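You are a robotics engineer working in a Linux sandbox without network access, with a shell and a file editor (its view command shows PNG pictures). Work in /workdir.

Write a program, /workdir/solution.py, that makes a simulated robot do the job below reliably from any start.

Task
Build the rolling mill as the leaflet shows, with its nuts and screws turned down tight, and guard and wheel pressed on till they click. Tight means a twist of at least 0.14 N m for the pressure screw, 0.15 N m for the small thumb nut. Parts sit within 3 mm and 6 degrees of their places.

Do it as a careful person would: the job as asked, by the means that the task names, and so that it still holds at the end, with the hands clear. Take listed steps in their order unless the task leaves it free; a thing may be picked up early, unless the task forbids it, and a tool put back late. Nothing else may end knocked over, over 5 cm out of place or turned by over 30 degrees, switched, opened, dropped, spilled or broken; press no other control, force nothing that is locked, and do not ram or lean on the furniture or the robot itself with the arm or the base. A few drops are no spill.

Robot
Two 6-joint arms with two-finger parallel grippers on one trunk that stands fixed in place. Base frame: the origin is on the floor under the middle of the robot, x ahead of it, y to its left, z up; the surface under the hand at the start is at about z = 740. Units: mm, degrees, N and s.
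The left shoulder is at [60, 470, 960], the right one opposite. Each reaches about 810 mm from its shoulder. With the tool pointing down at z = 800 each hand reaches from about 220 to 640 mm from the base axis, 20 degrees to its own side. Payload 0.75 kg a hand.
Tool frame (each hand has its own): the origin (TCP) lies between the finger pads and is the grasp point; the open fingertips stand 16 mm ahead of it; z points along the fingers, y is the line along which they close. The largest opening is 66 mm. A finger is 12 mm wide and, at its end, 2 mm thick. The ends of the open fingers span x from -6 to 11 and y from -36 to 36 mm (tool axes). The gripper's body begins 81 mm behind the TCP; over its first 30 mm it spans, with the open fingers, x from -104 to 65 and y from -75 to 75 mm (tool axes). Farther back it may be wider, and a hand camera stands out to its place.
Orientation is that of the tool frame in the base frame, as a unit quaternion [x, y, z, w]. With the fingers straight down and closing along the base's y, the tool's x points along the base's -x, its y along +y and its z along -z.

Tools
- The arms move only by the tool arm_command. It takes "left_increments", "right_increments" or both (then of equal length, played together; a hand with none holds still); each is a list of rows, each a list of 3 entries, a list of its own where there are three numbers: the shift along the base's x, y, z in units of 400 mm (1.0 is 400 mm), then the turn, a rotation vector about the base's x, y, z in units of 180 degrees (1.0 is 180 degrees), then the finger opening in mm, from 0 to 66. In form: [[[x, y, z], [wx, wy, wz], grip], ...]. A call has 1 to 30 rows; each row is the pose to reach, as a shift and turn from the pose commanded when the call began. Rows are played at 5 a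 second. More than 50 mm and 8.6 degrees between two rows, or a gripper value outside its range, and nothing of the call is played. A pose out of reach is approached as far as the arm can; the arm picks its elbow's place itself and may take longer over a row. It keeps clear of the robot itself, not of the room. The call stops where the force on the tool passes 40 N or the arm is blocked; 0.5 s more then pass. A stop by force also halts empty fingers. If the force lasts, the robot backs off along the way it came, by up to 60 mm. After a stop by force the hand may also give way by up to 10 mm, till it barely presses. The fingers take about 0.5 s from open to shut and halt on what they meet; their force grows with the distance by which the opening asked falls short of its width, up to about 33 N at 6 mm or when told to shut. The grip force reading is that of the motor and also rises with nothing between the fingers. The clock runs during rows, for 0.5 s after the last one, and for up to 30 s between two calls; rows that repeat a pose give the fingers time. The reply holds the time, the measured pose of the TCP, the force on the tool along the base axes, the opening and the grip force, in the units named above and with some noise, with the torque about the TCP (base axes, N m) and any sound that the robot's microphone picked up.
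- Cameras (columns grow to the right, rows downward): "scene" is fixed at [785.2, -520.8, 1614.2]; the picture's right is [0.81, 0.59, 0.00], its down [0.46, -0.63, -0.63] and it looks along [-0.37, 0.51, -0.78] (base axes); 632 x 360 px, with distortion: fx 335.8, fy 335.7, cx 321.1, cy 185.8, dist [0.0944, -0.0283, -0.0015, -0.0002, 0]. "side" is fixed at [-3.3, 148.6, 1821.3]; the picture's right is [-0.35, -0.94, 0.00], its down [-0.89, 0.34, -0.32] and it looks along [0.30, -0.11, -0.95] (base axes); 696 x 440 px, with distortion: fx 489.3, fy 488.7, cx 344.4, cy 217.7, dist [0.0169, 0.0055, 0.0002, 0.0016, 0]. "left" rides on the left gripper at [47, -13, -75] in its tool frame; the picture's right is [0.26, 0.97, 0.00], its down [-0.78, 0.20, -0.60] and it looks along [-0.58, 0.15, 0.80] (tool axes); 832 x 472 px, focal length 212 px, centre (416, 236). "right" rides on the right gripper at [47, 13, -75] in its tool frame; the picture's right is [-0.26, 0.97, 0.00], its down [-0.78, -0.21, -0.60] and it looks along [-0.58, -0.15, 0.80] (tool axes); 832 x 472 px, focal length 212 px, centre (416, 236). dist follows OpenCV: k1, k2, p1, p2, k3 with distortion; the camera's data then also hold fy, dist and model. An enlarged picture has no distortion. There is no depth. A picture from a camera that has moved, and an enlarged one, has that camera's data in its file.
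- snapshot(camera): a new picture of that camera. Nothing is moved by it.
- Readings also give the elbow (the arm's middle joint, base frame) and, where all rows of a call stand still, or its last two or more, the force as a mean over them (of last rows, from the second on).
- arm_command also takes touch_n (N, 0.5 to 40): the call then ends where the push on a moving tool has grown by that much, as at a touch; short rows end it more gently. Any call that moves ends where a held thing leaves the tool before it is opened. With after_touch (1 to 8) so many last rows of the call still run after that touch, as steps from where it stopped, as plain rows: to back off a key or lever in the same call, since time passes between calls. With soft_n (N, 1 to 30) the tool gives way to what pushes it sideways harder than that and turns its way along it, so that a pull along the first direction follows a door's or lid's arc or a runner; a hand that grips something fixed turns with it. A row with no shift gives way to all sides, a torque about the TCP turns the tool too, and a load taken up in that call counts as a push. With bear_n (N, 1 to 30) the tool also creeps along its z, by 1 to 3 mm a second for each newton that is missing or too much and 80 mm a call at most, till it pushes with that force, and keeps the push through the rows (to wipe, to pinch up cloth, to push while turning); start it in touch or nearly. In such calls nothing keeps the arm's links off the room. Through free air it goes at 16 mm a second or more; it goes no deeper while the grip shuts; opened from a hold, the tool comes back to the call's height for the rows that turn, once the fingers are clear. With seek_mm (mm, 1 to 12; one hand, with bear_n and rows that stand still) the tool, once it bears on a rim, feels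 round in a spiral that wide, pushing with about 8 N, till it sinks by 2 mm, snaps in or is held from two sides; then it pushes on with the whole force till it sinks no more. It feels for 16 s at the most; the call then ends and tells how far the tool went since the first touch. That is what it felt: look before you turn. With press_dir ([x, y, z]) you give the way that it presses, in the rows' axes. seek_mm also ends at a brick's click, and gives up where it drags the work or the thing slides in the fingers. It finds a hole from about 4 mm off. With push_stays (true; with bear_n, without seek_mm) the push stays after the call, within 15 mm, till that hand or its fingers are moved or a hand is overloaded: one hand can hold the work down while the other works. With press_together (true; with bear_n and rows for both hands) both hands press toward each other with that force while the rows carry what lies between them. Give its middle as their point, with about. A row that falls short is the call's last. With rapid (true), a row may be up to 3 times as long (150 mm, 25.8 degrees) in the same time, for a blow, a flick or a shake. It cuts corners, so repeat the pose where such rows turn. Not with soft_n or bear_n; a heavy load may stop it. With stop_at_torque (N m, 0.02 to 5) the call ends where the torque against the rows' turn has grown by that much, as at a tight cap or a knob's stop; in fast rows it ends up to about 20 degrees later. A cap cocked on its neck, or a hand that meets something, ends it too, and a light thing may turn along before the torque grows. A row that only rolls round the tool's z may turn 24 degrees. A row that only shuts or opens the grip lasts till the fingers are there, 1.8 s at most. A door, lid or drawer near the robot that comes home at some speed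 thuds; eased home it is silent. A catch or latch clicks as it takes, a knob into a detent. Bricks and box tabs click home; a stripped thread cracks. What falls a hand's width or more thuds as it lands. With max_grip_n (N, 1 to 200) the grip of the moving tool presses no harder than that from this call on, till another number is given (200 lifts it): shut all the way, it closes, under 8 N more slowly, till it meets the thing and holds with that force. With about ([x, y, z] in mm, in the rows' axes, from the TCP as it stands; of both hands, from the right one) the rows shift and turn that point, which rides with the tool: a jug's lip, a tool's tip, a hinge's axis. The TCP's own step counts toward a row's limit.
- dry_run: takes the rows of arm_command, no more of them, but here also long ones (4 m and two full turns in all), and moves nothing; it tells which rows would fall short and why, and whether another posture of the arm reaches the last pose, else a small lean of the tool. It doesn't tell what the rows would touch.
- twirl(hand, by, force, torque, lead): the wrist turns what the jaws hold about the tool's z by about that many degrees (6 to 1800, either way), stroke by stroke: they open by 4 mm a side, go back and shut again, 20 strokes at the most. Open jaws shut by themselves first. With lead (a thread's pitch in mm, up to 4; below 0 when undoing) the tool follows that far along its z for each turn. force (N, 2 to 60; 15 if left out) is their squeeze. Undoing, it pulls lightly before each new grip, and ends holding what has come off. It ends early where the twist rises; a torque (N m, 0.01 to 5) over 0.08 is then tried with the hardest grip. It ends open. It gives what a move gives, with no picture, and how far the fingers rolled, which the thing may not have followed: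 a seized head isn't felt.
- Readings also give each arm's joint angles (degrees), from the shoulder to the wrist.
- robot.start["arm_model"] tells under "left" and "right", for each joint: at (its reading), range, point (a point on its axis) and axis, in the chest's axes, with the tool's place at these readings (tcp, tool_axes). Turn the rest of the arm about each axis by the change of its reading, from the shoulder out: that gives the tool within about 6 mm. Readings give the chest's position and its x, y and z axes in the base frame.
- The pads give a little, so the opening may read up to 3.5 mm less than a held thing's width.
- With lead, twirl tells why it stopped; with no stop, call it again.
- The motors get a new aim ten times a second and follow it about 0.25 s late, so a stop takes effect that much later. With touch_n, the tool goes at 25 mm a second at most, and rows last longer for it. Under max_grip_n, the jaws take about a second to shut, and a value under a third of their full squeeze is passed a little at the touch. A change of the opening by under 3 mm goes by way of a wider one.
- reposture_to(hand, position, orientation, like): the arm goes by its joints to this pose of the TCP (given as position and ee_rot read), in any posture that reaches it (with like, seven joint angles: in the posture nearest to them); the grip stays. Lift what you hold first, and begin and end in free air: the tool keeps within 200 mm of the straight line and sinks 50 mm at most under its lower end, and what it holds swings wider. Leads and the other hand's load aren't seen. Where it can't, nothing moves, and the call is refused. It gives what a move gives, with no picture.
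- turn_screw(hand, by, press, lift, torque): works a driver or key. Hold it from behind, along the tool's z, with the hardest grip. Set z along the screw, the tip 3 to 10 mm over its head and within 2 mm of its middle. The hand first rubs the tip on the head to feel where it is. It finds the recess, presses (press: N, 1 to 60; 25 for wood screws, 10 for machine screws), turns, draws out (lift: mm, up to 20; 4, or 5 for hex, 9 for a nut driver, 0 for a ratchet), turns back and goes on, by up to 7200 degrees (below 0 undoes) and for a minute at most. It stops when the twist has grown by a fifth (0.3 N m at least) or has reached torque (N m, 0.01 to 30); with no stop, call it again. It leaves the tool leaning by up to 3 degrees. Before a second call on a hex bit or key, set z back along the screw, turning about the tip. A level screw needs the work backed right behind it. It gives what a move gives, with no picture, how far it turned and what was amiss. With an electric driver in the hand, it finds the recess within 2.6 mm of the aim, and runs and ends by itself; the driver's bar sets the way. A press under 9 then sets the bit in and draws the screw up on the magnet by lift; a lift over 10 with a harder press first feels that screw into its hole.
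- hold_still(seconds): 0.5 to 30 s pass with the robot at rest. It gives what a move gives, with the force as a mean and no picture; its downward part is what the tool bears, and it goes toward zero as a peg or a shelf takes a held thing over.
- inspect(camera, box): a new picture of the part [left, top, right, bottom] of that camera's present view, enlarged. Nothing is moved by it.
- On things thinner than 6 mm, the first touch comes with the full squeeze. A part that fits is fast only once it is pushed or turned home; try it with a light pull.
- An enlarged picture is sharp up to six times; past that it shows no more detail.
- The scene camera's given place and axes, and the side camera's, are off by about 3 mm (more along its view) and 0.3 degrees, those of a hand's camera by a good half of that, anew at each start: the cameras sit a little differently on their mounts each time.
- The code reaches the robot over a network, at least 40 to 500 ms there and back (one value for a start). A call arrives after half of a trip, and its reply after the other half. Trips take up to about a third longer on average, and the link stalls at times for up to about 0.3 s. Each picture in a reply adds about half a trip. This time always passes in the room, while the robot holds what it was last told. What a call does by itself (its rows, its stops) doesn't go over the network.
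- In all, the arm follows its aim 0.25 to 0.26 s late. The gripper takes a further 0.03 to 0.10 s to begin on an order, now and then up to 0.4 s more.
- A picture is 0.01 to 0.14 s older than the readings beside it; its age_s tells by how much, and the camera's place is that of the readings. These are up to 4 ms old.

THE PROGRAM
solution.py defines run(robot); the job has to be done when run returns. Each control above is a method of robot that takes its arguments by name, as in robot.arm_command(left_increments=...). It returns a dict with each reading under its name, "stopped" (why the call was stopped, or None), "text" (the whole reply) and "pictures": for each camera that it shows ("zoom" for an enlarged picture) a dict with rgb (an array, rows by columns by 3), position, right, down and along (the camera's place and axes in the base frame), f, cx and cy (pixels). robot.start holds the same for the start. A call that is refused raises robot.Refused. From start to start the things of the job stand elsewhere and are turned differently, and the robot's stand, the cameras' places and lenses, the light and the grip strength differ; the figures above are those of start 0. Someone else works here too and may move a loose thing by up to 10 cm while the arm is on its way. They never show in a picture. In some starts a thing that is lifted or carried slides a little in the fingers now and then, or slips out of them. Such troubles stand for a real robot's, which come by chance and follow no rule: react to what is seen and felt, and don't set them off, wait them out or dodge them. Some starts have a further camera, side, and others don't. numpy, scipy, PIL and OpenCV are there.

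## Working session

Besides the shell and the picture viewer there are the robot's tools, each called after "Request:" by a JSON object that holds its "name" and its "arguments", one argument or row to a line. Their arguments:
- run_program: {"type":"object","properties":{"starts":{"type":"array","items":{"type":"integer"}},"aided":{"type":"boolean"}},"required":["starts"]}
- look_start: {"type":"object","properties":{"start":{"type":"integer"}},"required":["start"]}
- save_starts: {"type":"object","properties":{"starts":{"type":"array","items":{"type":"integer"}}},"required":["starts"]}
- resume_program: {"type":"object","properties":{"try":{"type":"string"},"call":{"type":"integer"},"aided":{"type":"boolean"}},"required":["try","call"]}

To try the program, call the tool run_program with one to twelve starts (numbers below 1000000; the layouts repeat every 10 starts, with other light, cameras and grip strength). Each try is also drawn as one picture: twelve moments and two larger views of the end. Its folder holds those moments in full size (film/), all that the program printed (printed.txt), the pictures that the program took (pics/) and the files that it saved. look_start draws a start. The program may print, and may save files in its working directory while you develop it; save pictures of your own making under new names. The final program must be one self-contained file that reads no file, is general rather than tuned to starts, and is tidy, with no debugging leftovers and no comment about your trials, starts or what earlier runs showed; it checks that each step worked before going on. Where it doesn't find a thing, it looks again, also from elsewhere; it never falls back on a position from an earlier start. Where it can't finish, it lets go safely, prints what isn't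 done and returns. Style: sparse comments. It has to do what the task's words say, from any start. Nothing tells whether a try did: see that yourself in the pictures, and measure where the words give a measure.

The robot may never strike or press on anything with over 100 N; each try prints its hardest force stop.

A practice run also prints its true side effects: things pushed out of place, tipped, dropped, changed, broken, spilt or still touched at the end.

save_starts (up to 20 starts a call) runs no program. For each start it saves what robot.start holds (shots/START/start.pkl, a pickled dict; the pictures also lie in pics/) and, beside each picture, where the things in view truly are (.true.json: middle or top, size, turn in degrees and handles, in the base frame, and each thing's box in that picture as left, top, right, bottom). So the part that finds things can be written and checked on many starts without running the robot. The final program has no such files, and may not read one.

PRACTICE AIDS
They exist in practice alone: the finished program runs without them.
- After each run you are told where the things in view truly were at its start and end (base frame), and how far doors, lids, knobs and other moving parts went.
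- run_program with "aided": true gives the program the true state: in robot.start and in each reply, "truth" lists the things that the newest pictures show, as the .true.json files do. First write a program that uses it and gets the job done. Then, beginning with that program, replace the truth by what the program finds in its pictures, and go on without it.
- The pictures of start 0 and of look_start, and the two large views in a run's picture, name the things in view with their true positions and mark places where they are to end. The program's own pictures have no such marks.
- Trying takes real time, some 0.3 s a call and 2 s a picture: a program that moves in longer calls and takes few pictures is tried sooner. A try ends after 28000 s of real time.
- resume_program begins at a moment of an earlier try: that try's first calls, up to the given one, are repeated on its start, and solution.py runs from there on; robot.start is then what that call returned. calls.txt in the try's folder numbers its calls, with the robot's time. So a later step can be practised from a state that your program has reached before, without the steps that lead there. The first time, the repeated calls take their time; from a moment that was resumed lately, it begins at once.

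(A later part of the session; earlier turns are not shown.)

```bash
cd /workdir && cat src/50_plan.py
```

```text
# ---------------------------------------------------------------- planning

class Seat:
    """A part's place on the frame. It goes in along way: over travel, the last entry of it guided.

    It may be let go early by so much; a thread stops it that far short.
    """

    def __init__(self, kind, pose, travel, entry, early=0, thread=0, way=-Z):
        self.kind, self.pose, self.way = kind, pose, way
        self.travel, self.entry, self.early, self.thread = travel, entry, early, thread

    def short(self, distance):
        return shift(-self.way * distance) @ self.pose


CHEEKS = 45.5, -45.5
STEPS = [[Seat(HALF, shift(x, 0, 44), 70, 70, early=18) for x in CHEEKS],
         [Seat(LONG, shift(0, 0, 60), 71, 14)],
         [Seat(DOUBLE, shift(x, 0, 60), 54, 54, early=12) for x in CHEEKS],
         [Seat(SHORT, shift(0, 0, 93.2), 38, 14)],
         [Seat(HALF, shift(x, 0, 109.2) @ UPENDED, 21, 21, early=12) for x in CHEEKS],
         [Seat(FEED, shift(0, 58 * side, 16), 20, 20) for side in SIGNS],
         [Seat(GUARD, shift(-70.6, 0, 16), 96, 10)],
         [Seat(YOKE, shift(x, 0, 114), 27, 27, early=8) for x in CHEEKS],
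         [Seat(NUT, shift(x, 34 * side, 128), 13, 13, thread=6.5) for x in CHEEKS for side in SIGNS],
         [Seat(SCREW, shift(x, 0, 109.2), 22.3, 22.3, thread=8) for x in CHEEKS],
         [Seat(WHEEL, shift(83, 0, 59.3), 15, 15, way=-X)]]
SEATS = sum(STEPS, [])


def pushes(point, rolls, slants):
    """Tool poses, in a part's axes, that have the leading edges of the fingertips at a point of it."""
    return np.concatenate([shift(point) @ turn(X, rolls) @ turn(Y, slant) @ DOWN @ turn(Z, spin) @ shift(-edge, 0, -16)
                           for slant in slants for spin, edge in ((0, 10), (180, -2.5))])


PUSHES = {WHEEL: pushes((7.5, 0, 0), np.arange(-60, 61, 15), (45, 55, 65)),
          GUARD: pushes((-5, 0, 101), (-24, -12, 0, 12, 24), (-12, -22, -32, -42))}
PUSH_GAP = 16.5

# Where a nut or screw stands between the pads while it is turned, in the tool's axes.
AXLE = np.array([3.0, 0, 11])
TRANSFER = 7.0
# How much wider than the part the jaws open, the margin that they then keep sideways and below, and the cost.
LEEWAYS = (12, 4, 2, 0.0), (8, 2, 1.3, 1.5), (5, 1, 0.9, 4.0), (4, 0, -2.5, 12.0)


def wind_grips(kind):
    """Tool poses in the axes of a nut or screw for turning it."""
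    return shift(kind.pinches[0][2][0]) @ DOWN @ turn(Z, SPINS) @ shift(-AXLE)


def crowding(terrain, tools, width, leeways):
    """The cost of what stands round each tool pose, and how far the jaws may open there."""
    cost, opening, left = np.full(len(tools), np.inf), np.zeros(len(tools)), np.arange(len(tools))
    left = left[terrain.room(tools, BODY_POINTS, 4 * leeways[-1][1] + 1) > leeways[-1][2] + 3]
    tight = 2.0 * (terrain.room(tools[left], BODY_POINTS, 12) < 10)
    for spare, margin, below, price in leeways[::-1]:
        gap = min(width + spare, OPEN)
        fits = terrain.room(tools[left], finger_skin(gap), margin) > below
        left, tight = left[fits], tight[fits]
        cost[left], opening[left] = price + tight, gap
    return cost, opening


class Holds:
    """For each grasp of a part at some pose: what it costs an arm, and the best of its twin tool poses.

    With a load, its own grasp is the only one, and may use up the reserves that planning keeps.
    Askew, the hand comes turned by that much, and the part follows as the jaws shut.
    """

    def __init__(self, arm, kind, pose, terrain, back=40 * Z, early=0, every=1, near=None, load=None, askew=0):
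        grasps, widths = (column[::every] for column in kind.grasps[:2])
        if load:
            grasps, widths = inv(load.hold)[None], np.array([load.width])
        tools = pose @ kind.twins[:, None] @ grasps
        cost = np.where(tools[..., 2, 2] < (0.1 if load else -0.1), np.maximum(tools[..., 2, 2] + 0.6, 0) * 6, np.inf)
        if askew:
            pads = apply(tools, PAD)
            tools = placed(turn(Z, askew) @ tools, pads) @ shift(-PAD)
            lever = norm((pads - apply(pose, kind.balance))[..., :2], axis=-1)
            cost += np.where(abs(tools[..., 2, 1]) < 0.25, 3 + abs(askew) * (0.2 + lever / 150), np.inf)
            widths = np.minimum(widths + 20, OPEN - 5)
        if near is not None:
            cost[~alike(tools, near)] = np.inf
        for offset in (0 * back, back):
            able = cost < np.inf
            cost[able] += arm.strain(shift(offset) @ tools[able], 0 if load else 4, kind.heavy) / 2
        if len(cost) > 8 and not load:
            cost[cost > np.sort(cost, 0)[7]] = np.inf
        if askew:
            able = np.nonzero(cost < np.inf)
            fingers = (inv(pose) @ tools[able] @ shift(np.outer(side * (widths[able[1]] + 5) / 2, Y)) for side in SIGNS)
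            near, far = (kind.shape.distance(apply(T, FINGER_POINTS[:150] * (1, side, 1))).min(1)
                         for side, T in zip(SIGNS, fingers))
            tools[able] = tools[able] @ shift(np.outer((far - near) / 2, Y))
            cost[able] += np.where(near + far > 4, 0, np.inf)
        room, opening, short = np.full(cost.shape, np.inf), np.zeros(cost.shape), np.zeros(cost.shape)
        for width, distance in itertools.product(np.unique(widths), np.linspace(0, early, early // 3 + 1)):
            able = np.nonzero((cost < np.inf) & (widths == width) & (room > distance / 4))
            price, gap = crowding(terrain, shift(unit(back) * distance) @ tools[able], width, LEEWAYS[:3 + bool(load)])
            better = price + distance / 4 < room[able]
            at = tuple(index[better] for index in able)
            room[at], opening[at], short[at] = price[better] + distance / 4, gap[better], distance
        best = np.argmin(cost + room, 0), np.arange(len(grasps))
        self.twin, self.askew = kind.twins[best[0]], askew
        self.cost, self.tool, self.opening, self.early = (cost + room)[best], tools[best], opening[best], short[best]


def pickings(arm, kind, pose, terrain, **options):
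    """The holds to pick a part up with: square on, unless those are poor."""
    holds = [Holds(arm, kind, pose, terrain, **options)]
    if holds[0].cost.min() > 7 and norm(pose[:3, 3] - arm.shoulder) < 860:
        holds += [Holds(arm, kind, pose, terrain, askew=askew, **options) for askew in (12, -12, 21, -21, 30, -30, 40, -40)]
    return min(holds, key=lambda holds: holds.cost.min())


class Planner:
    def __init__(self, scene):
        self.scene = scene

    def at_seat(self, arm, seat, terrain, frame=None, every=1, load=None):
        frame = self.scene.frame if frame is None else frame
        back = -frame[:3, :3] @ seat.way * (seat.travel - seat.thread + 20)
        holds = Holds(arm, seat.kind, frame @ seat.short(seat.thread), terrain, back, seat.early, every, load=load)
        if not load:
            holds.cost += 4 * seat.kind.grasps[3][::every] + 5 * bool(seat.thread) * (1 + holds.tool[:, 2, 2])
        return holds

    def free_spots(self, radius, terrain, keep_clear, depth):
        """Places on level ground with room for that radius, spread over what the arms reach."""
        points = CELLS[::3, ::3].reshape(-1, 2)
        floors = self.scene.floor(points[:, None] + circle((0, 0, 0), Z, radius + 4, 8)[:, :2])
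        room = np.array([terrain.height(points, radius + margin) < floors[:, 0] + height
                         for margin, height in ((4, 1), (10, 1), (25, 20), (45, 50), (75, 90))])
        able = (room[0] & (np.ptp(floors, axis=1) == 0) & (abs(points[:, 1]) < 500)
                & (sample(self.scene.inland, points) > radius + 20))
        if keep_clear is not None:
            able &= KDTree(keep_clear[:, :2]).query(points)[0] > radius + 25
            able &= Delaunay(keep_clear[keep_clear[:, 2] < TABLE + 1, :2]).find_simplex(points) < 0
        reach = np.transpose([norm(points - arm.shoulder[:2], axis=1) for arm in self.scene.arms])
        base = np.where(able, abs(reach - 450).min(1) / 100 - 2 * room.sum(0) + (floors[:, 0] > TABLE), np.inf)
        spots = []
        for wish in ((520, 520), (470, 630), (630, 470), (545, 620), (620, 545), (440, 1100), (1100, 440)) * depth:
            cost = base + (np.maximum(reach - wish, 0) ** 2).sum(1) / 900
            if cost.min() < np.inf:
                spots.append(np.r_[points[cost.argmin()], floors[cost.argmin(), 0]])
                base[norm(points - spots[-1][:2], axis=1) < 28] = np.inf
        return spots

    def stops(self, kind, terrain, keep_clear=None, depth=1, rests=None):
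        """Poses in which a part can be set down on its way."""
        shape, stops = kind.shape, []
        for rest, yaws in rests or kind.rests[:kind.steady]:
            corners = apply(resting(shape, rest, (0, 0), 0), shape.corners)
            foot = corners[corners[:, 2] < (40 if keep_clear is None else np.inf), :2]
            stops += [resting(shape, turn(Z, yaw) @ rest, spot, spot[2])
                      for spot in self.free_spots(int(norm(foot, axis=1).max()), terrain, keep_clear, depth)
                      for yaw in range(0, yaws, 30)]
        return [T for T in stops if terrain.room(T, shape.points[::5], 4) > -1]

    def route(self, part, seat, keep_clear=None, frame=None):
        """The cost of taking a part to its seat, the arm for the first leg, and where that leg ends.

        With some points to keep clear, the first leg ends on the table and away from them.
        """
        kind, arms, terrain = part.kind, self.scene.arms, self.scene.terrain([part])
        pose, poor = self.scene.bedded(part), kind.grasps[2]
        site = (terrain, None) if frame is None else (Terrain(self.scene.backdrop, []), frame)
        routes = [(np.inf, None, None)]
        if keep_clear is None:
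            routes += [(np.min(pickings(arm, kind, pose, terrain).cost + poor + self.at_seat(arm, seat, *site).cost),
                        arm, seat) for arm in arms]
        every = len(poor) // 350 * 2 + 1
        for depth, enough in ((1, TRANSFER + 4), (4, 4 * TRANSFER + 4)):
            if min(routes, key=first)[0] < enough:
                break
            start = np.array([pickings(arm, kind, pose, terrain, every=every).cost + poor[::every] for arm in arms])
            end = np.array([self.at_seat(arm, seat, *site, every).cost + poor[::every] for arm in arms])
            stops = self.stops(kind, terrain, keep_clear, depth) if start.min() < np.inf else []
            if stops:
                halts = np.array([[Holds(arm, kind, T, terrain, every=every).cost for arm in arms] for T in stops])
                to_go = (halts + end).min((1, 2)) + TRANSFER
                onward = (halts + to_go[:, None, None]).min(0) + poor[::every]
                to_go = np.minimum(to_go, (halts + onward).min((1, 2)) + TRANSFER)
                totals = (halts + start).min(2) + np.minimum(to_go, np.inf if keep_clear is None else 50)[:, None]
                stop, arm = np.unravel_index(totals.argmin(), totals.shape)
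                routes.append((totals.min(), arms[arm], stops[stop]))
        return min(routes, key=first)
```

```bash
cd /workdir && sed -n 1,330p src/60_work.py
```

```text
# ---------------------------------------------------------------- handling

class Load:
    """A part in a hand; hold is its pose in the tool's axes, lean how far it is likely to be off square with the pads."""

    def __init__(self, scene, arm, part, hold, width, lean):
        self.scene, self.arm, self.part, self.hold, self.width, self.lean = scene, arm, part, hold, width, lean
        self.kind, self.shape, self.origin = part.kind, part.kind.shape, part.pose
        self.score, self.shifted = 0.0, False

    @property
    def pose(self):
        return self.arm.pose @ self.hold

    @property
    def held(self):
        return self.arm.holds(self.width)

    def check(self):
        if not self.held:
            raise Trouble(f'the {self.kind.name} is not in the fingers')

    def measure(self):
        """Finds how the part really sits between the pads; False if it has slid or swung there."""
        self.check()
        kind, shape, others = self.kind, self.shape, self.scene.things(boards=False)
        view, lean, leans = self.arm.close_up(shape, self.pose, 9), self.lean, (0,)
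        if kind is WHEEL:
            # Its rim gives the pads little purchase, and its far end shows through the slit between them.
            view.fingers, lean, leans = finger_shape(round(self.arm.gap) + 6), 2, (0, 3, -3)
        axes, self.part.pose = np.kron(np.eye(2), view.tool[:3, :3]), view.tool @ self.hold
        prior = axes @ np.diag(np.array([lean, 4, lean, 3, max(lean, 1), 2.5]) ** -2) @ axes.T
        fit = Fit(shape, self.part.pose, [view], 4, others, prior)
        if kind is WHEEL or fit.score < 0.88 * kind.clearest or norm(step_between(self.part.pose, fit.pose)[:3]) > 3:
            hinge = unit(np.cross(Y, self.hold[:3, 3] - PAD))
            starts = [shift(x, 0, z) @ about(PAD + 8 * Z, turn(Y, slant) @ turn(hinge, lean)) @ self.hold
                      for slant in (0, 9, -9, 20, -20) for lean in leans
                      for x, z in ((0, 0), (0, 6), (0, 11), (0, -5), (6, 2), (-6, 2))]
            fits = [fit] + [Fit(shape, view.tool @ hold, [view], 5, others, prior) for hold in starts]
            mask, in_sight = colours(view)[kind.colour], 0.8 * max(fit.seen, 0.1)
            fit = max(fits, key=lambda f: likeness(kind, f, view, mask, others, in_sight) + 0.02 * (f is fits[0]))
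        if not self.score:
            fit, self.part.lead = righted(kind, fit, view, others, self.part.belief(fit.pose))
        log('  held', self.kind.name, fit.score, fit.seen, step_between(self.hold, inv(view.tool) @ fit.pose, self.shape.centre), self.arm.gap, (inv(view.tool) @ fit.pose)[:3, 3])  # DEV
        show(view, [(self.shape, fit.pose)], others)  # DEV
        slip = step_between(self.hold, inv(view.tool) @ fit.pose, shape.centre)
        firm = norm(slip[:3]) < 7 and norm(slip[3:]) < 5 and fit.score > 0.8 * self.score
        self.hold, self.part.pose, self.score = inv(view.tool) @ fit.pose, fit.pose, fit.score
        self.shifted |= not firm
        return firm


# How far to the sides of the aim a part is tried in turn: along the camera's view, and across it.
RETRIES = (0, 0), (0, 0), (1.2, 0), (-1.2, 0), (0, 1), (0, -1), (2.2, 0)


class Entry:
    """One try at bringing a held part into its seat, aimed by where the hand's own camera has the frame."""

    def __init__(self, load, seat, twin, early):
        self.load, self.arm, self.seat, self.early = load, load.arm, seat, early
        mouth = apply(seat.short(seat.entry - 5), load.shape.centre * (1, 1, 0) + grid(28, 40, 12, 99))
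        self.frame = load.scene.sight_frame(load.arm, mouth)
        if seat.kind in SNAPPING:
            load.scene.sounds.clear()
        self.target, self.way = self.frame @ seat.pose @ twin, self.frame[:3, :3] @ seat.way
        self.tool, self.foot, self.rest = self.target @ inv(load.hold), load.hold[:3, 3], early + seat.thread

    def within(self, short, aside=np.inf):
        """Whether the part has clicked home or is that near its place, along its way and across it."""
        gap = (self.target - self.load.pose)[:3, 3]
        log('  within', self.seat.kind.name, 'in', self.seat.entry - gap @ self.way, 'short', gap @ self.way, '<', short, 'aside', norm(np.cross(gap, self.way)), -gap, self.arm.force, self.arm.clicked)  # DEV
        clicked = self.seat.kind in SNAPPING and self.arm.clicked
        return clicked or gap @ self.way < short and norm(np.cross(gap, self.way)) < aside

    def engage(self, miss):
        """Brings the part to the seat's mouth, beside the aim by miss, and some way in; False if it lands on the rim."""
        arm, seat, way = self.arm, self.seat, self.way
        side = unit(np.cross(way, self.target[:3, 3] - apply(self.tool, arm.given_mount[:3, 3])))
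        offset = miss[0] * np.cross(side, way) + miss[1] * side
        if seat.kind is GUARD:
            offset = 1.5 * (offset - self.frame[:3, 0])
        depth = min(9, seat.entry - self.rest)
        log('  engage', seat.kind.name, miss, 'depth', depth, 'early', self.early)  # DEV
        if not arm.creep(shift(offset - way * (seat.entry + 2.5)) @ self.tool, way, self.foot, within=0.7):
            return False
        if seat.kind is WHEEL:
            return self.slip_on()
        arm.line(shift(way * (depth + 4)) @ arm.goal, 3, rest=1)
        short = seat.entry - depth + 2.4
        if not self.within(short, 2.5):
            arm.wiggle(way, self.foot)
            if not self.within(short):
                return False
        return seat.kind is GUARD or self.load.measure() and self.within(short)

    def slip_on(self):
        """Takes the wheel onto its stub with the wrist alone, which keeps the height where the big joints would drop."""
        arm, short = self.arm, self.seat.entry - 5
        arm.play(arm.want + arm.aside(np.linspace(0, 10, 5)[1:, None] * self.way, self.foot), rest=1)
        self.load.measure()
        if not self.within(short, 2.5) and self.within(short + 3, 2.5):
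            arm.wiggle(self.way, self.foot)
            self.load.measure()
        return self.within(short, 2.5)

    def push_home(self, leeway):
        """Takes the part on to where it is let go; False if it stays short of that by more than the leeway."""
        arm, kind, way = self.arm, self.seat.kind, self.way
        arm.line(shift(way * (2 * (not self.early) - self.rest)) @ self.tool, 6, rest=2)
        if kind in SNAPPING:
            arm.press(way, 16 if kind is GUARD else 10)
            arm.relax(2 * way)
            log('  snapped', arm.clicked, step_between(self.tool, arm.pose, self.foot), arm.force)  # DEV
            return arm.clicked or kind is WHEEL and self.load.measure() and self.within(leeway, 2.5)
        if not self.seat.thread and not self.within(self.rest + 3):
            arm.wiggle(way, self.foot)
        return not self.load.held or self.within(self.rest + leeway)

    def withdraw(self):
        left = (self.tool - self.arm.pose)[:3, 3] @ self.way
        self.arm.line(shift(-self.way * (np.clip(left, self.seat.entry, self.seat.travel) + 14)) @ self.tool, 6, rest=3)
        self.arm.settle()
        self.load.measure()


class Fitter:
    def __init__(self, robot):
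        self.robot, self.scene = robot, Scene(robot)
        self.planner, self.fitted, self.hauls = Planner(self.scene), {}, 0
        self.redone, self.turns = collections.Counter(), collections.Counter()
        _F.append(self)  # DEV

    def standoff(self, arm, tool, terrain, distance=45):
        """A pose behind the given one from which the open hand can look at the work."""
        for rise in range(0, 100, 10):
            T = arm.raised(tool @ shift(0, 0, -distance), tool[2, 3] - distance * tool[2, 2] + rise)
            if terrain.room(T, hand_points(OPEN), 10) > 8:
                break
        return T

    def approach(self, arm, part, onward):
        """Looks at a part from behind the grasp that suits both how it lies and the onward costs."""
        scene, kind, seen_from = self.scene, part.kind, None
        for attempt in range(6):
            terrain, pose = scene.terrain([part]), scene.bedded(part)
            choices = [pickings(arm, kind, pose, terrain)]
            if seen_from is not None:
                choices.append(pickings(arm, kind, pose, terrain, near=seen_from))
            costs = np.array([holds.cost + kind.grasps[2] + onward - (2 + attempt) * k for k, holds in enumerate(choices)])
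            stay, k = np.unravel_index(costs.argmin(), costs.shape)
            if costs[stay, k] == np.inf:
                break
            holds = choices[stay]
            tool = part.pose @ inv(pose) @ holds.tool[k]
            if stay:
                log('pick', arm.name, kind.name, part.middle, 'cost', holds.cost[k], kind.grasps[2][k], onward[k], 'tilt', angle(tool[:3, 2], -Z), 'open', holds.opening[k], kind.grasps[1][k], 'askew', holds.askew, 'lead', part.lead)  # DEV
                return tool, kind.grasps[1][k], holds.opening[k], holds.askew
            scene.travel(arm, self.standoff(arm, tool, scene.terrain()), opening=OPEN, rest=3)
            if not scene.examine(arm, part):
                scene.lose(part)
                raise Trouble(f'the {kind.name} is not where it was')
            scene.review(arm, part)
            seen_from = tool if attempt or scene.make_sure(arm, part) else None
        raise Trouble(f'there is no grasp for the {kind.name}')

    def pick(self, arm, part, onward):
        tool, width, opening, askew = self.approach(arm, part, onward)
        way, arm.grip = tool[:3, 2], opening
        depth = 16 - apply(inv(tool) @ part.pose, part.kind.shape.corners)[:, 2].min()
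        before = shift(-way * (min(depth, 22) + 12)) @ tool
        arm.line(before, 10, rest=2)
        if not arm.creep(tool, way, PAD + 10 * Z, 7):
            arm.line(before, 8, rest=1)
            raise Trouble(f'the hand met something by the {part.kind.name}')
        to_tool = shift(0, -(inv(arm.pose) @ tool)[1, 3], 0) @ inv(arm.pose)
        arm.jaws(0)
        # A part gripped askew may jam a little short of square.
        jam = np.clip(arm.gap - width, 0, 6 * bool(askew))
        hold = to_tool @ about(apply(tool, PAD), turn(Z, askew - 3 * jam * np.sign(askew))) @ part.pose
        load = Load(self.scene, arm, part, hold, width + max(jam - 2, 0), 0.7 + 1.5 * jam)
        log('  gap', arm.gap, arm.force)  # DEV
        if not load.held:
            self.let_go(arm, max(opening, arm.gap + 6))
            raise Trouble(f'the fingers have missed the {part.kind.name}')
        self.scene.load = load
        arm.line(shift(part.way_out + 15 * part.kind.heavy * Z) @ arm.goal, 8, rest=1)
        load.check()
        part.way_out = 40 * Z
        return load

    def let_go(self, arm, opening, back=35, way=None):
        arm.jaws(opening)
        self.scene.load = None
        arm.line(shift(-back * (arm.goal[:3, 2] if way is None else way)) @ arm.goal, 9, rest=2)

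    def set_down(self, load, pose):
        arm, part, scene = load.arm, load.part, self.scene
        terrain = scene.terrain()
        for attempt in range(3):
            holds = Holds(arm, load.kind, pose, terrain, load=load)
            if holds.cost[0] == np.inf:
                raise Trouble(f'the {load.kind.name} cannot be put down as it is held')
            if attempt and alike(holds.tool[0], arm.goal):
                break
            scene.travel(arm, shift(0, 0, 22) @ holds.tool[0], terrain, rest=3)
            load.measure()
        if not arm.line(shift(0, 0, 14) @ holds.tool[0], 8, rest=1):
            raise Trouble(f'the hand met something while putting the {load.kind.name} down')
        if arm.creep(shift(0, 0, 3) @ holds.tool[0], -Z, load.hold[:3, 3], 6):
            arm.line(shift(0, 0, -6) @ arm.goal, 3, rest=1)
        log('set down', load.kind.name, step_between(holds.tool[0], arm.pose), arm.force)  # DEV
        if arm.pose[2, 3] > holds.tool[0, 2, 3] + 7:
            raise Trouble(f'something is in the way of putting the {load.kind.name} down')
        load.check()
        part.pose = load.pose
        self.let_go(arm, holds.opening[0])
        arm.jaws(OPEN)
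        if not scene.examine(arm, part, 8):
            scene.lose(part)
            scene.track()

    def hover(self, load, seat):
        """Carries a part to just short of its seat; the seat's twin that it takes, and how it is let go."""
        arm, scene, terrain = load.arm, self.scene, self.scene.terrain()
        for _ in range(3):
            holds = self.planner.at_seat(arm, seat, terrain, load=load)
            if holds.cost[0] == np.inf:
                break
            T = scene.frame @ seat.short(seat.travel + 18) @ holds.twin[0] @ inv(load.hold)
            scene.travel(arm, T, terrain, rest=3)
            load.shifted = False
            if load.measure():
                return holds.twin[0], holds.opening[0], holds.early[0]
        raise Trouble(f'the {load.kind.name} cannot be fitted as it is held')

    def insert(self, load, seat):
        """Puts a part into its seat, or onto its thread, and lets go of it."""
        arm, part, kind = load.arm, load.part, seat.kind
        for attempt, miss in enumerate(RETRIES):
            if not attempt or load.shifted:
                twin, opening, early = self.hover(load, seat)
            entry = Entry(load, seat, twin, early)
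            if entry.engage(miss) and entry.push_home(4.5 + attempt / 2):
                break
            entry.withdraw()
        else:
            raise Trouble(f'the {kind.name} does not go in')
        back = np.clip(seat.travel + 20, 45, 80) - 20 * bool(seat.thread)
        self.let_go(arm, opening, back, None if kind is WHEEL else entry.way)
        part.seat, part.quality, self.fitted[seat] = seat.pose @ twin, 2, part
        part.pose = self.scene.frame @ part.seat
        arm.jaws(OPEN)

    def sight_seated(self, arm, seat):
        """The frame's pose in this hand's camera, and the fit of the part in a seat, slid along its way in or tilted."""
        scene, part, shape = self.scene, self.fitted[seat], seat.kind.shape
        frame = scene.sight_frame(arm, apply(part.seat, shape.centre + grid(30, 40, 20, 99)))
        others = [(FRAME, frame), *scene.mounted(frame, part)]
        view = arm.close_up(shape, frame @ shift(-6 * seat.way) @ part.seat, 14)
        loose = abs(seat.way) + X * seat.kind.heavy
        axes = np.kron(np.eye(2), frame[:3, :3])
        prior = axes @ np.diag(np.r_[0.3, 0.3, 0.3, 8 * (1 - loose)]) @ axes.T
        moves = [shift(-rise * seat.way) for rise in np.arange(0, min(seat.entry, 20) + 5, 4)]
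        if seat.kind.heavy:
            moves += [about(apply(seat.pose, x * X), turn(Y, np.sign(x) * slant)) for x in CHEEKS for slant in (4, 8)]
        fits = [Fit(shape, frame @ move @ part.seat, [view], 3.5, others, prior) for move in moves]
        fit = max(fits, key=lambda fit: fit.score * (fit.seen > 0.2))
        show(view, [(shape, fit.pose)], others)  # DEV
        log('gauge', seat.kind.name, np.array([f.score for f in fits]), fit.seen, step_between(part.seat, inv(frame) @ fit.pose, shape.centre), 'ray', angle(fit.pose[:3, 3] - view.pose[:3, 3], -Z))  # DEV
        return frame, fit

    def gauge(self, seat, most):
        """The frame's pose, and how far the part of a seat stands proud; it is loose again if by more than most."""
        scene, part, arm, centre = self.scene, self.fitted[seat], self.scene.busy, seat.kind.shape.centre
        middle, way = apply(scene.frame @ part.seat, centre), scene.frame[:3, :3] @ seat.way
        ends, rays, best = centre + seat.kind.heavy * np.outer(CHEEKS, X), [way], 0
        for attempt in range(4):
            if attempt and not scene.look(arm, middle, 135 + seat.kind.shape.radius, unlike=rays):
                break
            rays.append(middle - arm.camera[:3, 3])
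            if not attempt and (angle(rays[-1], way) < 12 or not arm.sees(middle[None]).all()):
                continue
            frame, fit = self.sight_seated(arm, seat)
            height = ((apply(part.seat, ends) - apply(inv(frame) @ fit.pose, ends)) @ seat.way).max()
            clear = fit.score * (fit.seen > 0.2) / seat.kind.clearest
            if clear > 0.8 - 0.03 * attempt - 0.06 * self.redone[seat] and -5 < height < most:
                return frame, height
            if clear > best:
                best, part.pose = clear, fit.pose
        self.unseat(seat)

    def unseat(self, seat):
        log('UNSEAT', seat.kind.name)  # DEV
        part = self.fitted.pop(seat)
        self.redone[seat] += 1
        self.turns[seat] = 0
        part.seat, part.quality, part.lead = None, 0.6, 0.0
        part.way_out = -self.scene.frame[:3, :3] @ seat.way * (seat.travel + 15)
        raise Trouble(f'the {seat.kind.name} is not in its place')

    def wind_down(self, seat):
        """Turns a nut or screw on its thread with the wrist, grip after grip, till it is tight."""
        scene, width = self.scene, seat.kind.pinches[0][1]
        grips, opening = wind_grips(seat.kind), width + 12
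        above = scene.frame @ seat.short(seat.entry + 20) @ grips
        arm = min(scene.arms, key=lambda arm: arm.strain(above, 0).min() + (arm is not scene.busy))
        k = abs(arm.joints(above)[:, 5] - arm.want[5]).argmin()
        scene.travel(arm, above[k], opening=opening + 10, rest=3)
        frame, height = self.gauge(seat, seat.entry - 1.5)
        if norm(arm.goal - above[k]) > 1:
            scene.travel(arm, above[k], opening=opening + 10, rest=3)
        tool, snug, arm.grip = frame @ seat.pose @ grips[k], False, opening
        def say(what): log('  ', what, arm.reply['clock'], 'q7', arm.q[5], 'gap', arm.gap, 'F', arm.force, 'T', arm.torque[2], 'off', step_between(tool, arm.pose, AXLE)[3:], 'lag', (arm.want - arm.q)[5])  # DEV
        arm.creep(shift(0, 0, height) @ tool, -Z, AXLE, 9, 2)
        for stroke in range(int(height) + 6):
            arm.roll(-SPIN, shift(0, 0, height) @ tool, AXLE)
            arm.home_in(AXLE)
            arm.jaws(0)
            if not arm.holds(width):
                break
            if snug and self.tighten(arm, shift(0, 0, height) @ tool):
                self.let_go(arm, opening, 35)
                arm.jaws(OPEN)
                return self.confirm_down(seat)
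            height = max(min(height, seat.thread + 1) - seat.thread / 6.5, 0)
            snug = not arm.roll(SPIN, shift(0, 0, height - 5 * (stroke == 0)) @ tool, AXLE, stop_at_torque=0.11)
            self.turns[seat] += (arm.sign * arm.q[5] + SPIN) / 360
```

```bash
cd /workdir && sed -n 330,570p src/60_work.py; cat src/90_run.py; cat mains/m7.py
```

```text
            self.turns[seat] += (arm.sign * arm.q[5] + SPIN) / 360
            say(f'stroke {height:.1f} turns {self.turns[seat]:.1f}')  # DEV
            arm.jaws(opening)
            arm.settle()
        self.let_go(arm, opening, 40)
        raise Trouble(f'the {seat.kind.name} does not get tight')

    def tighten(self, arm, T):
        """Turns on slowly; True once the twist has been well over that asked for, the wrist's friction aside."""
        twists = [0.0] * 3
        for spin in range(7, 200, 7):
            arm.roll(spin - SPIN, T, AXLE, 3, rest=2)
            twists.append(-arm.torque @ T[:3, 2])
            tight = sorted(twists)[-2] > 0.3 or sorted(twists)[-4] > (0.235 if spin < 180 else 0.2)
            if tight or spin > 70 and max(twists[-5:]) < 0.15:
                break
        log('   twists', np.array(twists[3:]))  # DEV
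        return tight

    def confirm_down(self, seat):
        """The threads take about six turns: a part that has stopped after fewer must be seen to be down."""
        if self.turns[seat] < 5 and self.gauge(seat, seat.entry)[1] > 4:
            raise Trouble(f'the {seat.kind.name} has jammed on its way down')

    def press_on(self, seat):
        """Presses on the guard's top or the wheel's hub with both fingertips till it clicks."""
        scene, poses = self.scene, seat.pose @ PUSHES[seat.kind]
        terrain = scene.terrain([part for part in scene.parts if part.kind in (seat.kind, LONG)])
        tools, out = scene.frame @ poses, shift(scene.frame[:3, :3] @ seat.way * -30)
        steep = np.where(terrain.room(tools, hand_points(PUSH_GAP), 6) > 5, 5 * tools[:, 2, 2], np.inf)
        costs = [arm.strain(tools) + arm.strain(out @ tools) + steep
                 + (np.maximum(norm(arm.wrist(tools), axis=1) - 480, 0) / 40) ** 2 for arm in scene.arms]
        side, k = np.unravel_index(np.argmin(costs), (2, len(tools)))
        log('press on', side, k, np.min(costs, 1), tools[k][:3, 2])  # DEV
        arm = scene.arms[side]
        for _ in range(2 if costs[side][k] < np.inf else 0):
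            scene.travel(arm, out @ tools[k], opening=PUSH_GAP, rest=3)
            frame = scene.sight_frame(arm, 0.75 * apply(poses[k], 16 * Z) + grid(30, 45, 45, 99))
            tool, way = frame @ poses[k], frame[:3, :3] @ seat.way
            arm.creep(shift(-way * 10) @ tool, way, 16 * Z)
            arm.line(tool, 3, rest=1)
            arm.press(way, 20)
            log('  pressed', step_between(tool, arm.pose), arm.force, arm.clicked)  # DEV
            arm.relax()
            arm.line(out @ tool, 8, rest=2)
            if arm.clicked:
                return
            arm.jaws(OPEN)
            self.gauge(seat, seat.entry)
        self.unseat(seat)

    def fetch(self, seat):
        """Brings a part for the seat into a hand that can fit it."""
        scene, planner = self.scene, self.planner
        for _ in range(6):
            if all(part.seat is not None for part in scene.parts if part.kind is seat.kind):
                scene.seek([seat.kind])
                scene.rummage(seat.kind, scene.frame[:3, 3])
            scene.weed()
            loose = [part for part in scene.parts if part.kind is seat.kind and part.seat is None]
            if not loose:
                raise Trouble(f'a {seat.kind.name} was not found')
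            loose = [part for part in loose if norm(part.way_out - 40 * Z)] or loose
            cost, arm, end, part = min(((*planner.route(part, seat), part) for part in loose), key=first)
            if cost == np.inf:
                for part in loose:
                    self.make_room(part)
                break
            terrain = scene.terrain([part])
            log('route', seat.kind.name, cost, arm.name, 'seat' if end is seat else end[:3, 3], arm.reply['clock'])  # DEV
            if end is seat:
                return self.pick(arm, part, planner.at_seat(arm, seat, terrain).cost)
            self.set_down(self.pick(arm, part, Holds(arm, part.kind, end, terrain).cost), end)
        raise Trouble(f'there is no way to bring a {seat.kind.name} to its place')

    def make_room(self, part):
        """Takes a closer look at a part that no hand gets at, and moves a neighbour that is in the way."""
        scene = self.scene

        def effort(*but):
            terrain = scene.terrain([part, *but])
            return min(pickings(arm, part.kind, scene.bedded(part), terrain).cost.min() for arm in scene.arms)

        arm = min(scene.arms, key=lambda arm: norm(part.middle - arm.shoulder))
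        if part not in scene.parts or not scene.look(arm, part.middle, 150 + part.kind.shape.radius):
            return
        if not scene.examine(arm, part):
            return scene.lose(part)
        scene.review(arm, part)
        for other in [p for p in scene.parts if p is not part and p.seat is None and p.kind.steady]:
            if norm(other.middle - part.middle) < 130 and effort(other) < effort() - 3:
                return self.clear_away(other, np.r_[part.middle[:2], TABLE] + grid(50, 50, (0, 0), 25))

    def clear_away(self, part, keep_clear, frame=None):
        seat = next(seat for seat in SEATS if seat.kind is part.kind and seat not in self.fitted)
        cost, arm, end = self.planner.route(part, seat, keep_clear, frame)
        if cost == np.inf:
            raise Trouble(f'the {part.kind.name} cannot be moved out of the way')
        self.set_down(self.pick(arm, part, Holds(arm, part.kind, end, self.scene.terrain([part])).cost), end)

    def recover(self, keep=WHEEL):
        """Gets the hand clear and empty after some trouble, and finds what has gone astray.

        The wheel stays in the hand: lying flat, it offers no grip.
        """
        scene, load, arm = self.scene, self.scene.load, self.scene.busy
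        if load and not load.held:
            load.part.pose, scene.load = load.pose, None
            scene.lose(load.part)
        if arm:
            arm.mishaps.append(arm.bound_for)
            for _ in range(2):
                if arm.line(arm.raised(arm.goal, min(arm.goal[2, 3] + 40, TABLE + 260)), 10, rest=3):
                    break
            arm.settle()
        if scene.unsure:
            free = [arm for arm in scene.arms if not scene.load or arm is not load.arm]
            scene.find_frame(max(free, key=lambda arm: arm is scene.busy), [scene.frame[:2, 3], *FRAME_SPOTS])
        if scene.load and load.kind is not keep:
            self.put_aside(load)
        if not scene.load:
            scene.track()

    def put_aside(self, load):
        """Sets a part down as it rests best, or back where it was, or else as it happens to be held."""
        kind, terrain, planner = load.kind, self.scene.terrain(), self.planner
        origin = [load.origin] * bool(norm((load.origin - self.scene.frame)[:2, 3]) > 110)
        anyhow = [(placed(DOWN @ load.hold, 0), 360)]
        for stops in (planner.stops(kind, terrain) + origin, planner.stops(kind, terrain, depth=4),
                      planner.stops(kind, terrain, rests=anyhow)):
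            costs = [Holds(load.arm, kind, T, terrain, load=load).cost[0] + norm((T - load.pose)[:3, 3]) / 100
                     - 9 * (T is load.origin and kind in (LONG, SHORT)) for T in stops]
            if min(costs, default=np.inf) < np.inf:
                return self.set_down(load, stops[np.argmin(costs)])
        raise Trouble(f'there is no place to put the {kind.name} down')

    def persist(self, step, *details):
        """Does a step, anew each time that it goes wrong."""
        for attempt in range(8):
            try:
                if attempt:
                    self.recover()
                step(*details)
            except (Trouble, self.robot.Refused, np.linalg.LinAlgError) as trouble:
                log('TROUBLE', trouble)  # DEV
                last = trouble
            else:
                for arm in self.scene.arms:
                    arm.mishaps.clear()
                return
        raise Trouble(last)

    def fallen_into(self, seat):
        """Takes a part that has slipped from the fingers right into the seat for fitted."""
        kind, pose = seat.kind, self.scene.frame @ seat.short(seat.thread)
        for part in self.scene.parts:
            stray = part.kind is kind and part.seat is None and not self.redone[seat] and kind not in SNAPPING
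            if stray and not self.scene.load and kind.same_pose(part.pose, pose):
                part.seat, part.quality, self.fitted[seat] = seat.pose, 2, part
                return True
        return False

    def fit(self, seat):
        if seat not in self.fitted and not self.fallen_into(seat):
            self.insert(self.scene.load or self.fetch(seat), seat)
        if seat.thread:
            self.wind_down(seat)
        elif seat.kind not in SNAPPING:
            self.gauge(seat, 5)
        else:
            if not self.scene.arms[0].clicked:
                self.press_on(seat)
            self.scene.sounds.clear()

    def popped(self):
        """The seat of a part that has been heard to spring from its catch, if any."""
        return [seat for seat in self.fitted if seat.kind in SNAPPING and self.scene.sounds[-1:] == ['pop']][-1:]

    def bring_frame_near(self):
        self.scene.weed()
        while self.hauls < 4 and (haul := self.planner.haul(5 + 9 * self.hauls)):
            swept = np.r_[haul.swept, apply(haul.end, FRAME_RIM * 1.3)]
            for part in haul.in_way:
                self.clear_away(part, swept[swept[:, 2] < TABLE + 2 * part.kind.shape.radius + 15], haul.end)
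            self.haul(haul)
            self.hauls += 1

    def haul(self, haul):
        """Both hands take a post and slide the frame along the table: it is too heavy for one."""
        scene, holds = self.scene, {}
        try:
            for arm, grip in sorted(zip(scene.arms, haul.grips), key=lambda hand: hand[0] is not scene.busy):
                scene.busy = arm
                scene.travel(arm, self.standoff(arm, scene.frame @ grip, scene.terrain()), opening=OPEN, rest=3)
                tool, arm.grip = scene.sight_frame(arm, grip[:3, 3] + grid(45, 45, 40, 99)) @ grip, 44
                holds[arm] = inv(tool) @ scene.frame
                arm.line(tool @ shift(0, 0, -38), 10, rest=2)
                if not arm.creep(tool, tool[:3, 2], stride=11, within=2):
                    raise Trouble('the hand met something by the frame')
                arm.jaws(0)
                log('  gap', arm.gap, arm.force)  # DEV
            self.slide(holds, haul.end)
        finally:
            for arm in holds:
                arm.relax()
            for arm in holds:
                self.let_go(arm, 44, 45)
            last = scene.busy
            scene.park(next((arm for arm in holds if arm is not last), None))
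            scene.busy = last
        last.jaws(OPEN)
        scene.refind_frame(last)

    def slide(self, holds, end):
        """Moves the gripped frame, tug after tug while it gains, till the hands have it at end."""
        scene, frame, pace, left = self.scene, self.scene.frame, 1, [np.inf] * 3
        for _ in range(40):
            left.append(norm(step_between(frame, end) / [2.5, 2.5, 2.5, 4, 4, 4]))
            if not 1 < left[-1] < left[-4] - 0.5 or min(arm.gap for arm in holds) < 12:
                break
            moves = blend(frame, end, int(left[-1] / pace) + 1) @ inv(frame)
            whole = send({arm: arm.aims(arm.joints(moves @ arm.goal, arm.want)) for arm in holds})
            frame, pace = levelled(sum(arm.pose @ hold for arm, hold in holds.items()) / 2), 1 if whole else 2
            log('   haul', step_between(end, frame), *[(step_between(arm.goal, arm.pose)[3:], arm.force, arm.gap) for arm in holds])  # DEV
        scene.frames.append(frame)

    def get_bearings(self):
        """Finds the frame, works out from it how each arm truly stands, and surveys the table."""
        scene = self.scene
        for arm in scene.arms:
            scene.park(arm)
        for arm in scene.arms:
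            scene.find_frame(arm, [T[:2, 3] for T in scene.frames[-1:]] + list(FRAME_SPOTS), moved=not scene.frames)
            scene.calibrate(arm)
        scene.survey()

    def leave(self):
        """Ends with the hands empty and clear of the work."""
        if self.scene.load:
            self.persist(self.recover, None)
        self.persist(lambda: self.scene.park(self.scene.busy))


def run(robot):
    fitter, left = Fitter(robot), list(SEATS)
    try:
        fitter.persist(fitter.get_bearings)
        with contextlib.suppress(Trouble):
            fitter.persist(fitter.bring_frame_near)
        while left:
            fitter.persist(fitter.fit, left[0])
            left[:1] = fitter.popped()
        print('The rolling mill is built.')
    except Trouble as trouble:
        print(f'Stopped: {trouble}. Not done:', ', '.join(seat.kind.name for seat in left))
    with contextlib.suppress(Trouble):
        fitter.leave()


def run(robot):
    f=Fitter(Counting(robot)); sc=f.scene
    def go():
        f.persist(f.get_bearings); log('missing',[k.name for k in sc.missing()],[(p.kind.name[:5],p.middle.round().tolist(),round(float(p.quality),2),round(float(min(p.lead,999)))) for p in sc.parts])
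        save_state(f,'surveyed')
        try: f.persist(f.bring_frame_near)
        except Trouble as t: log('FAILED haul',t)
        save_state(f,'hauled'); fails=0; left=list(SEATS)
        while left:
            seat=left[0]; i=SEATS.index(seat)
            try: f.persist(f.fit,seat); log('DONE',i,seat.kind.name,max(a.reply['clock'] for a in sc.arms))
            except Trouble as t:
                log('FAILED',i,seat.kind.name,t); print('FAILED',i,t); fails+=1; save_state(f,f'failed{i}')
                if fails>1 or i<6 or i==19: break
                f.recover(None); sc.sounds.clear()
            left[:1]=f.popped()
        f.leave(); print('END',len(f.fitted),fails)
    guarded(go)
```

```bash
cd /workdir && cat tools/t37.py; echo ------; cat tools/t38.py; echo -----; sed -n 95,180p src/12_models.py
```

```text
from off import *
import S,time
def setup(run,kind):
    f=state_of(f'/workdir/runs/{run}/hauled.pkl'); sc=f.scene
    i=[s.kind for s in SEATS].index(kind)
    for seat in SEATS[:i]:
        part=next(p for p in sc.parts if p.kind is seat.kind and p.seat is None); part.seat=seat.pose; f.fitted[seat]=part
    return f,sc,next(p for p in sc.parts if p.kind is kind),SEATS[i]
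def chain(f,p,seat):
    out=[]
    for _ in range(6):
        t=time.time(); cost,arm,end=f.planner.route(p,seat)
        if cost==np.inf: out.append(f'inf({time.time()-t:.0f}s)'); break
        out.append(f"{cost:.1f}{arm.name[0]}({time.time()-t:.0f}s)"+('seat' if end is seat else f'{angle(end[:3,2],Z):.0f}'))
        if end is seat: break
        p.pose=p.kind.settled(end) if hasattr(p.kind,'settled') else end
    return out
if __name__=='__main__':
  for run in ('042_start59','041_start55'):
    for name in sys.argv[1:]:
        kind,rest=eval(name); f,sc,p,seat=setup(run,kind); terrain=sc.terrain([p])
        spots=f.planner.free_spots(45,terrain,None,2)[::3]
        for k,spot in enumerate(spots):
            p.pose=resting(kind.shape,turn(Z,70*k)@rest,spot,spot[2]); print(run,name,spot[:2],*chain(f,p,seat),flush=True)
------
from off import *
import S,time
f=state_of('/workdir/runs/042_start59/hauled.pkl'); sc=f.scene
terrain=Terrain(np.full(CELLS.shape[:2],TABLE,'f4'),[])
arm=sc.arms[1]
def table(kind,rests):
    ang=np.round(angle(kind.grasps[0][:,:3,2],-Z)).astype(int)
    for name,rest in rests:
        c=np.min([Holds(arm,kind,resting(kind.shape,turn(Z,yaw)@rest,spot),terrain).cost for yaw in range(0,360,30) for spot in ((450,-400),(560,-450),(640,-450),(500,-100))],0)+kind.grasps[2]
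        print(kind.name,name,{int(a):round(float(c[ang==a].min()),1) for a in np.unique(ang) if c[ang==a].min()<np.inf})
if __name__=='__main__':
  for extra in (0,1):
    nut=Kind('nut',4,NUT.shape,'brass',NUT.rests,NUT.twins,[(Y,22.3,[(0,0,10)]+extra*[(0,0,6.5)])],(0,0,9),3)
    table(nut,[('up',UPRIGHT),('upended',UPENDED),('side',ON_END),('tip105',turn(X,105))])
    screw=Kind('screw',2,SCREW.shape,'grey',SCREW.rests,SCREW.twins,[(Y,29.4,[(0,0,53.6)]+extra*[(0,0,49)])]+extra*[(Y,7.5,[(0,0,36)])],(0,0,45),3)
    table(screw,[('upended',UPENDED),('lying',turn(X,76.8)),('tip110',turn(X,110))])
  table(FEED,[('upended',UPENDED),('edge',turn(X,59.1)),('tip95',turn(X,95))])
-----
def wheel_shape():
    s = Shape()
    s.rod(X, (-4, 4), 48)
    s.rod(X, (-10, 7.5), 12.1)
    for a in range(0, 360, 30):
        s.solids.append(np.concatenate([circle((x, 0, 0), X, radius, 2, (a, a + 30))
                                        for x in (-6, 6) for radius in (40, 46)]))
    for x, radius in ((-6.1, 46), (6.1, 46), (-6.1, 39), (6.1, 39), (-10, 6.85), (7.5, 6.85)):
        s.ring((x, 0, 0), X, radius, count=48 if radius > 10 else 24)
    return s.finish(1.5)


def roller_board_shape():
    s = Shape()
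    s.block(135, 111, (0, 8.6))
    for x, y in itertools.product((35, 97.6), (58, -34)):
        s.block((x - 14, x + 14), (y - 4.5, y + 4.5), (8.6, 35), edges=False)
    return s.finish(4)


def wheel_board_shape():
    s = Shape()
    s.block(144, 124.4, (0, 8.6))
    boxes = [(-29.6, y, 13.8, 13.8, 26.5) for y in (92.2, 14.1)] + [(90, -25.7, 20.7, 7.9, 16.5)]
    boxes += [(90.4, y, 40, 4, 29.5) for y in (-81.6, -101.7)]
    boxes += [(x, y, 3.8, 11.6, 16.3) for x in (-52.7, -16.8) for y in (-51.8, -103.7)]
    for x, y, dx, dy, top in boxes:
        s.block((x - dx, x + dx), (y - dy, y + dy), (8.6, top))
    for y in (100.2, 38.2):
        s.rod(Z, (8.6, 38), 10.9, (90.2, y, 0))
    for k in range(4):
        s.rod(Z, (8.6, 15), 2.6, (-119.7, 90.3 - 58 * k, 0))
    return s.finish(4)


# The middle of the pads, and the places round a hand's camera, in the tool's axes.
PAD = np.array([4.0, 0, 0])
EYES = np.array([(x, y, -75) for x in (37, 57) for y in (13, -13)])
# Sections through the +y finger of shut jaws: z, from x, to x, from y, to y.
FINGER = ((16, -3, 10.5, 0, 2.5), (0, -7, 12, 0, 8), (-40, -23, 21, 2, 27),
          (-55, -29, 28, 4, 29), (-78, -21, 21, 4, 29))
KNUCKLE = ((-45, -26, 25, 3, 28), (-50, -29, 28, 4, 29), (-58, -29, 28, 4, 29), (-63, -21, 22, 4, 29))


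@functools.lru_cache
def finger_shape(gap):
    s = Shape()
    for side, sections in itertools.product(SIGNS, (FINGER[:3] + ((-78, -21, 21, 4, 29),), KNUCKLE)):
        s.solids.append(np.array([(x, side * (gap / 2 + y), z) for z, x0, x1, y0, y1 in sections
                                  for x in (x0 - 1, x1 + 1) for y in (y0 - 1, y1 + 1)]))
    return s.finish()


def grid(x, y, z, spacing):
    sides = [np.linspace(*span(s), int(np.ceil(np.ptp(span(s)) / spacing)) + 1) for s in (x, y, z)]
    return np.stack(np.meshgrid(*sides), -1).reshape(-1, 3)


def finger_points():
    """Points on the skin of the +y finger when the jaws are shut."""
    points = []
    for z in (15.5, 12, 8, 4, 0, -5, -10, -16, -22, -30, -38, -46, -55, -65):
        x0, x1, y0, y1 = (np.interp(-z, [-row[0] for row in FINGER], [row[k] for row in FINGER])
                          for k in range(1, 5))
        slab = grid((x0, x1), (y0, y1), (z, z), 4.5 if z > -12 else 7)
        points.append(slab[np.isin(slab[:, 0], (x0, x1)) | np.isin(slab[:, 1], (y0, y1))])
    return np.concatenate(points)


FINGER_POINTS = finger_points()
BODY_POINTS = np.concatenate([
    grid(22, 77, (-72, -72), 11), grid((-104, -30), 25, (-81, -81), 11), grid((30, 62), 25, (-68, -68), 11),
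    grid((-104, 65), 25, (-111, -111), 25), grid(35, 77, (-111, -111), 25), grid(45, 45, (-240, -150), 45)])


def finger_skin(gap):
    finger = FINGER_POINTS + (0, gap / 2, 0)
    return np.r_[finger, finger * (1, -1, 1)]


def hand_points(gap):
    return np.r_[finger_skin(gap), BODY_POINTS]


FRAME = frame_shape()
BOARDS = roller_board_shape(), wheel_board_shape()
```

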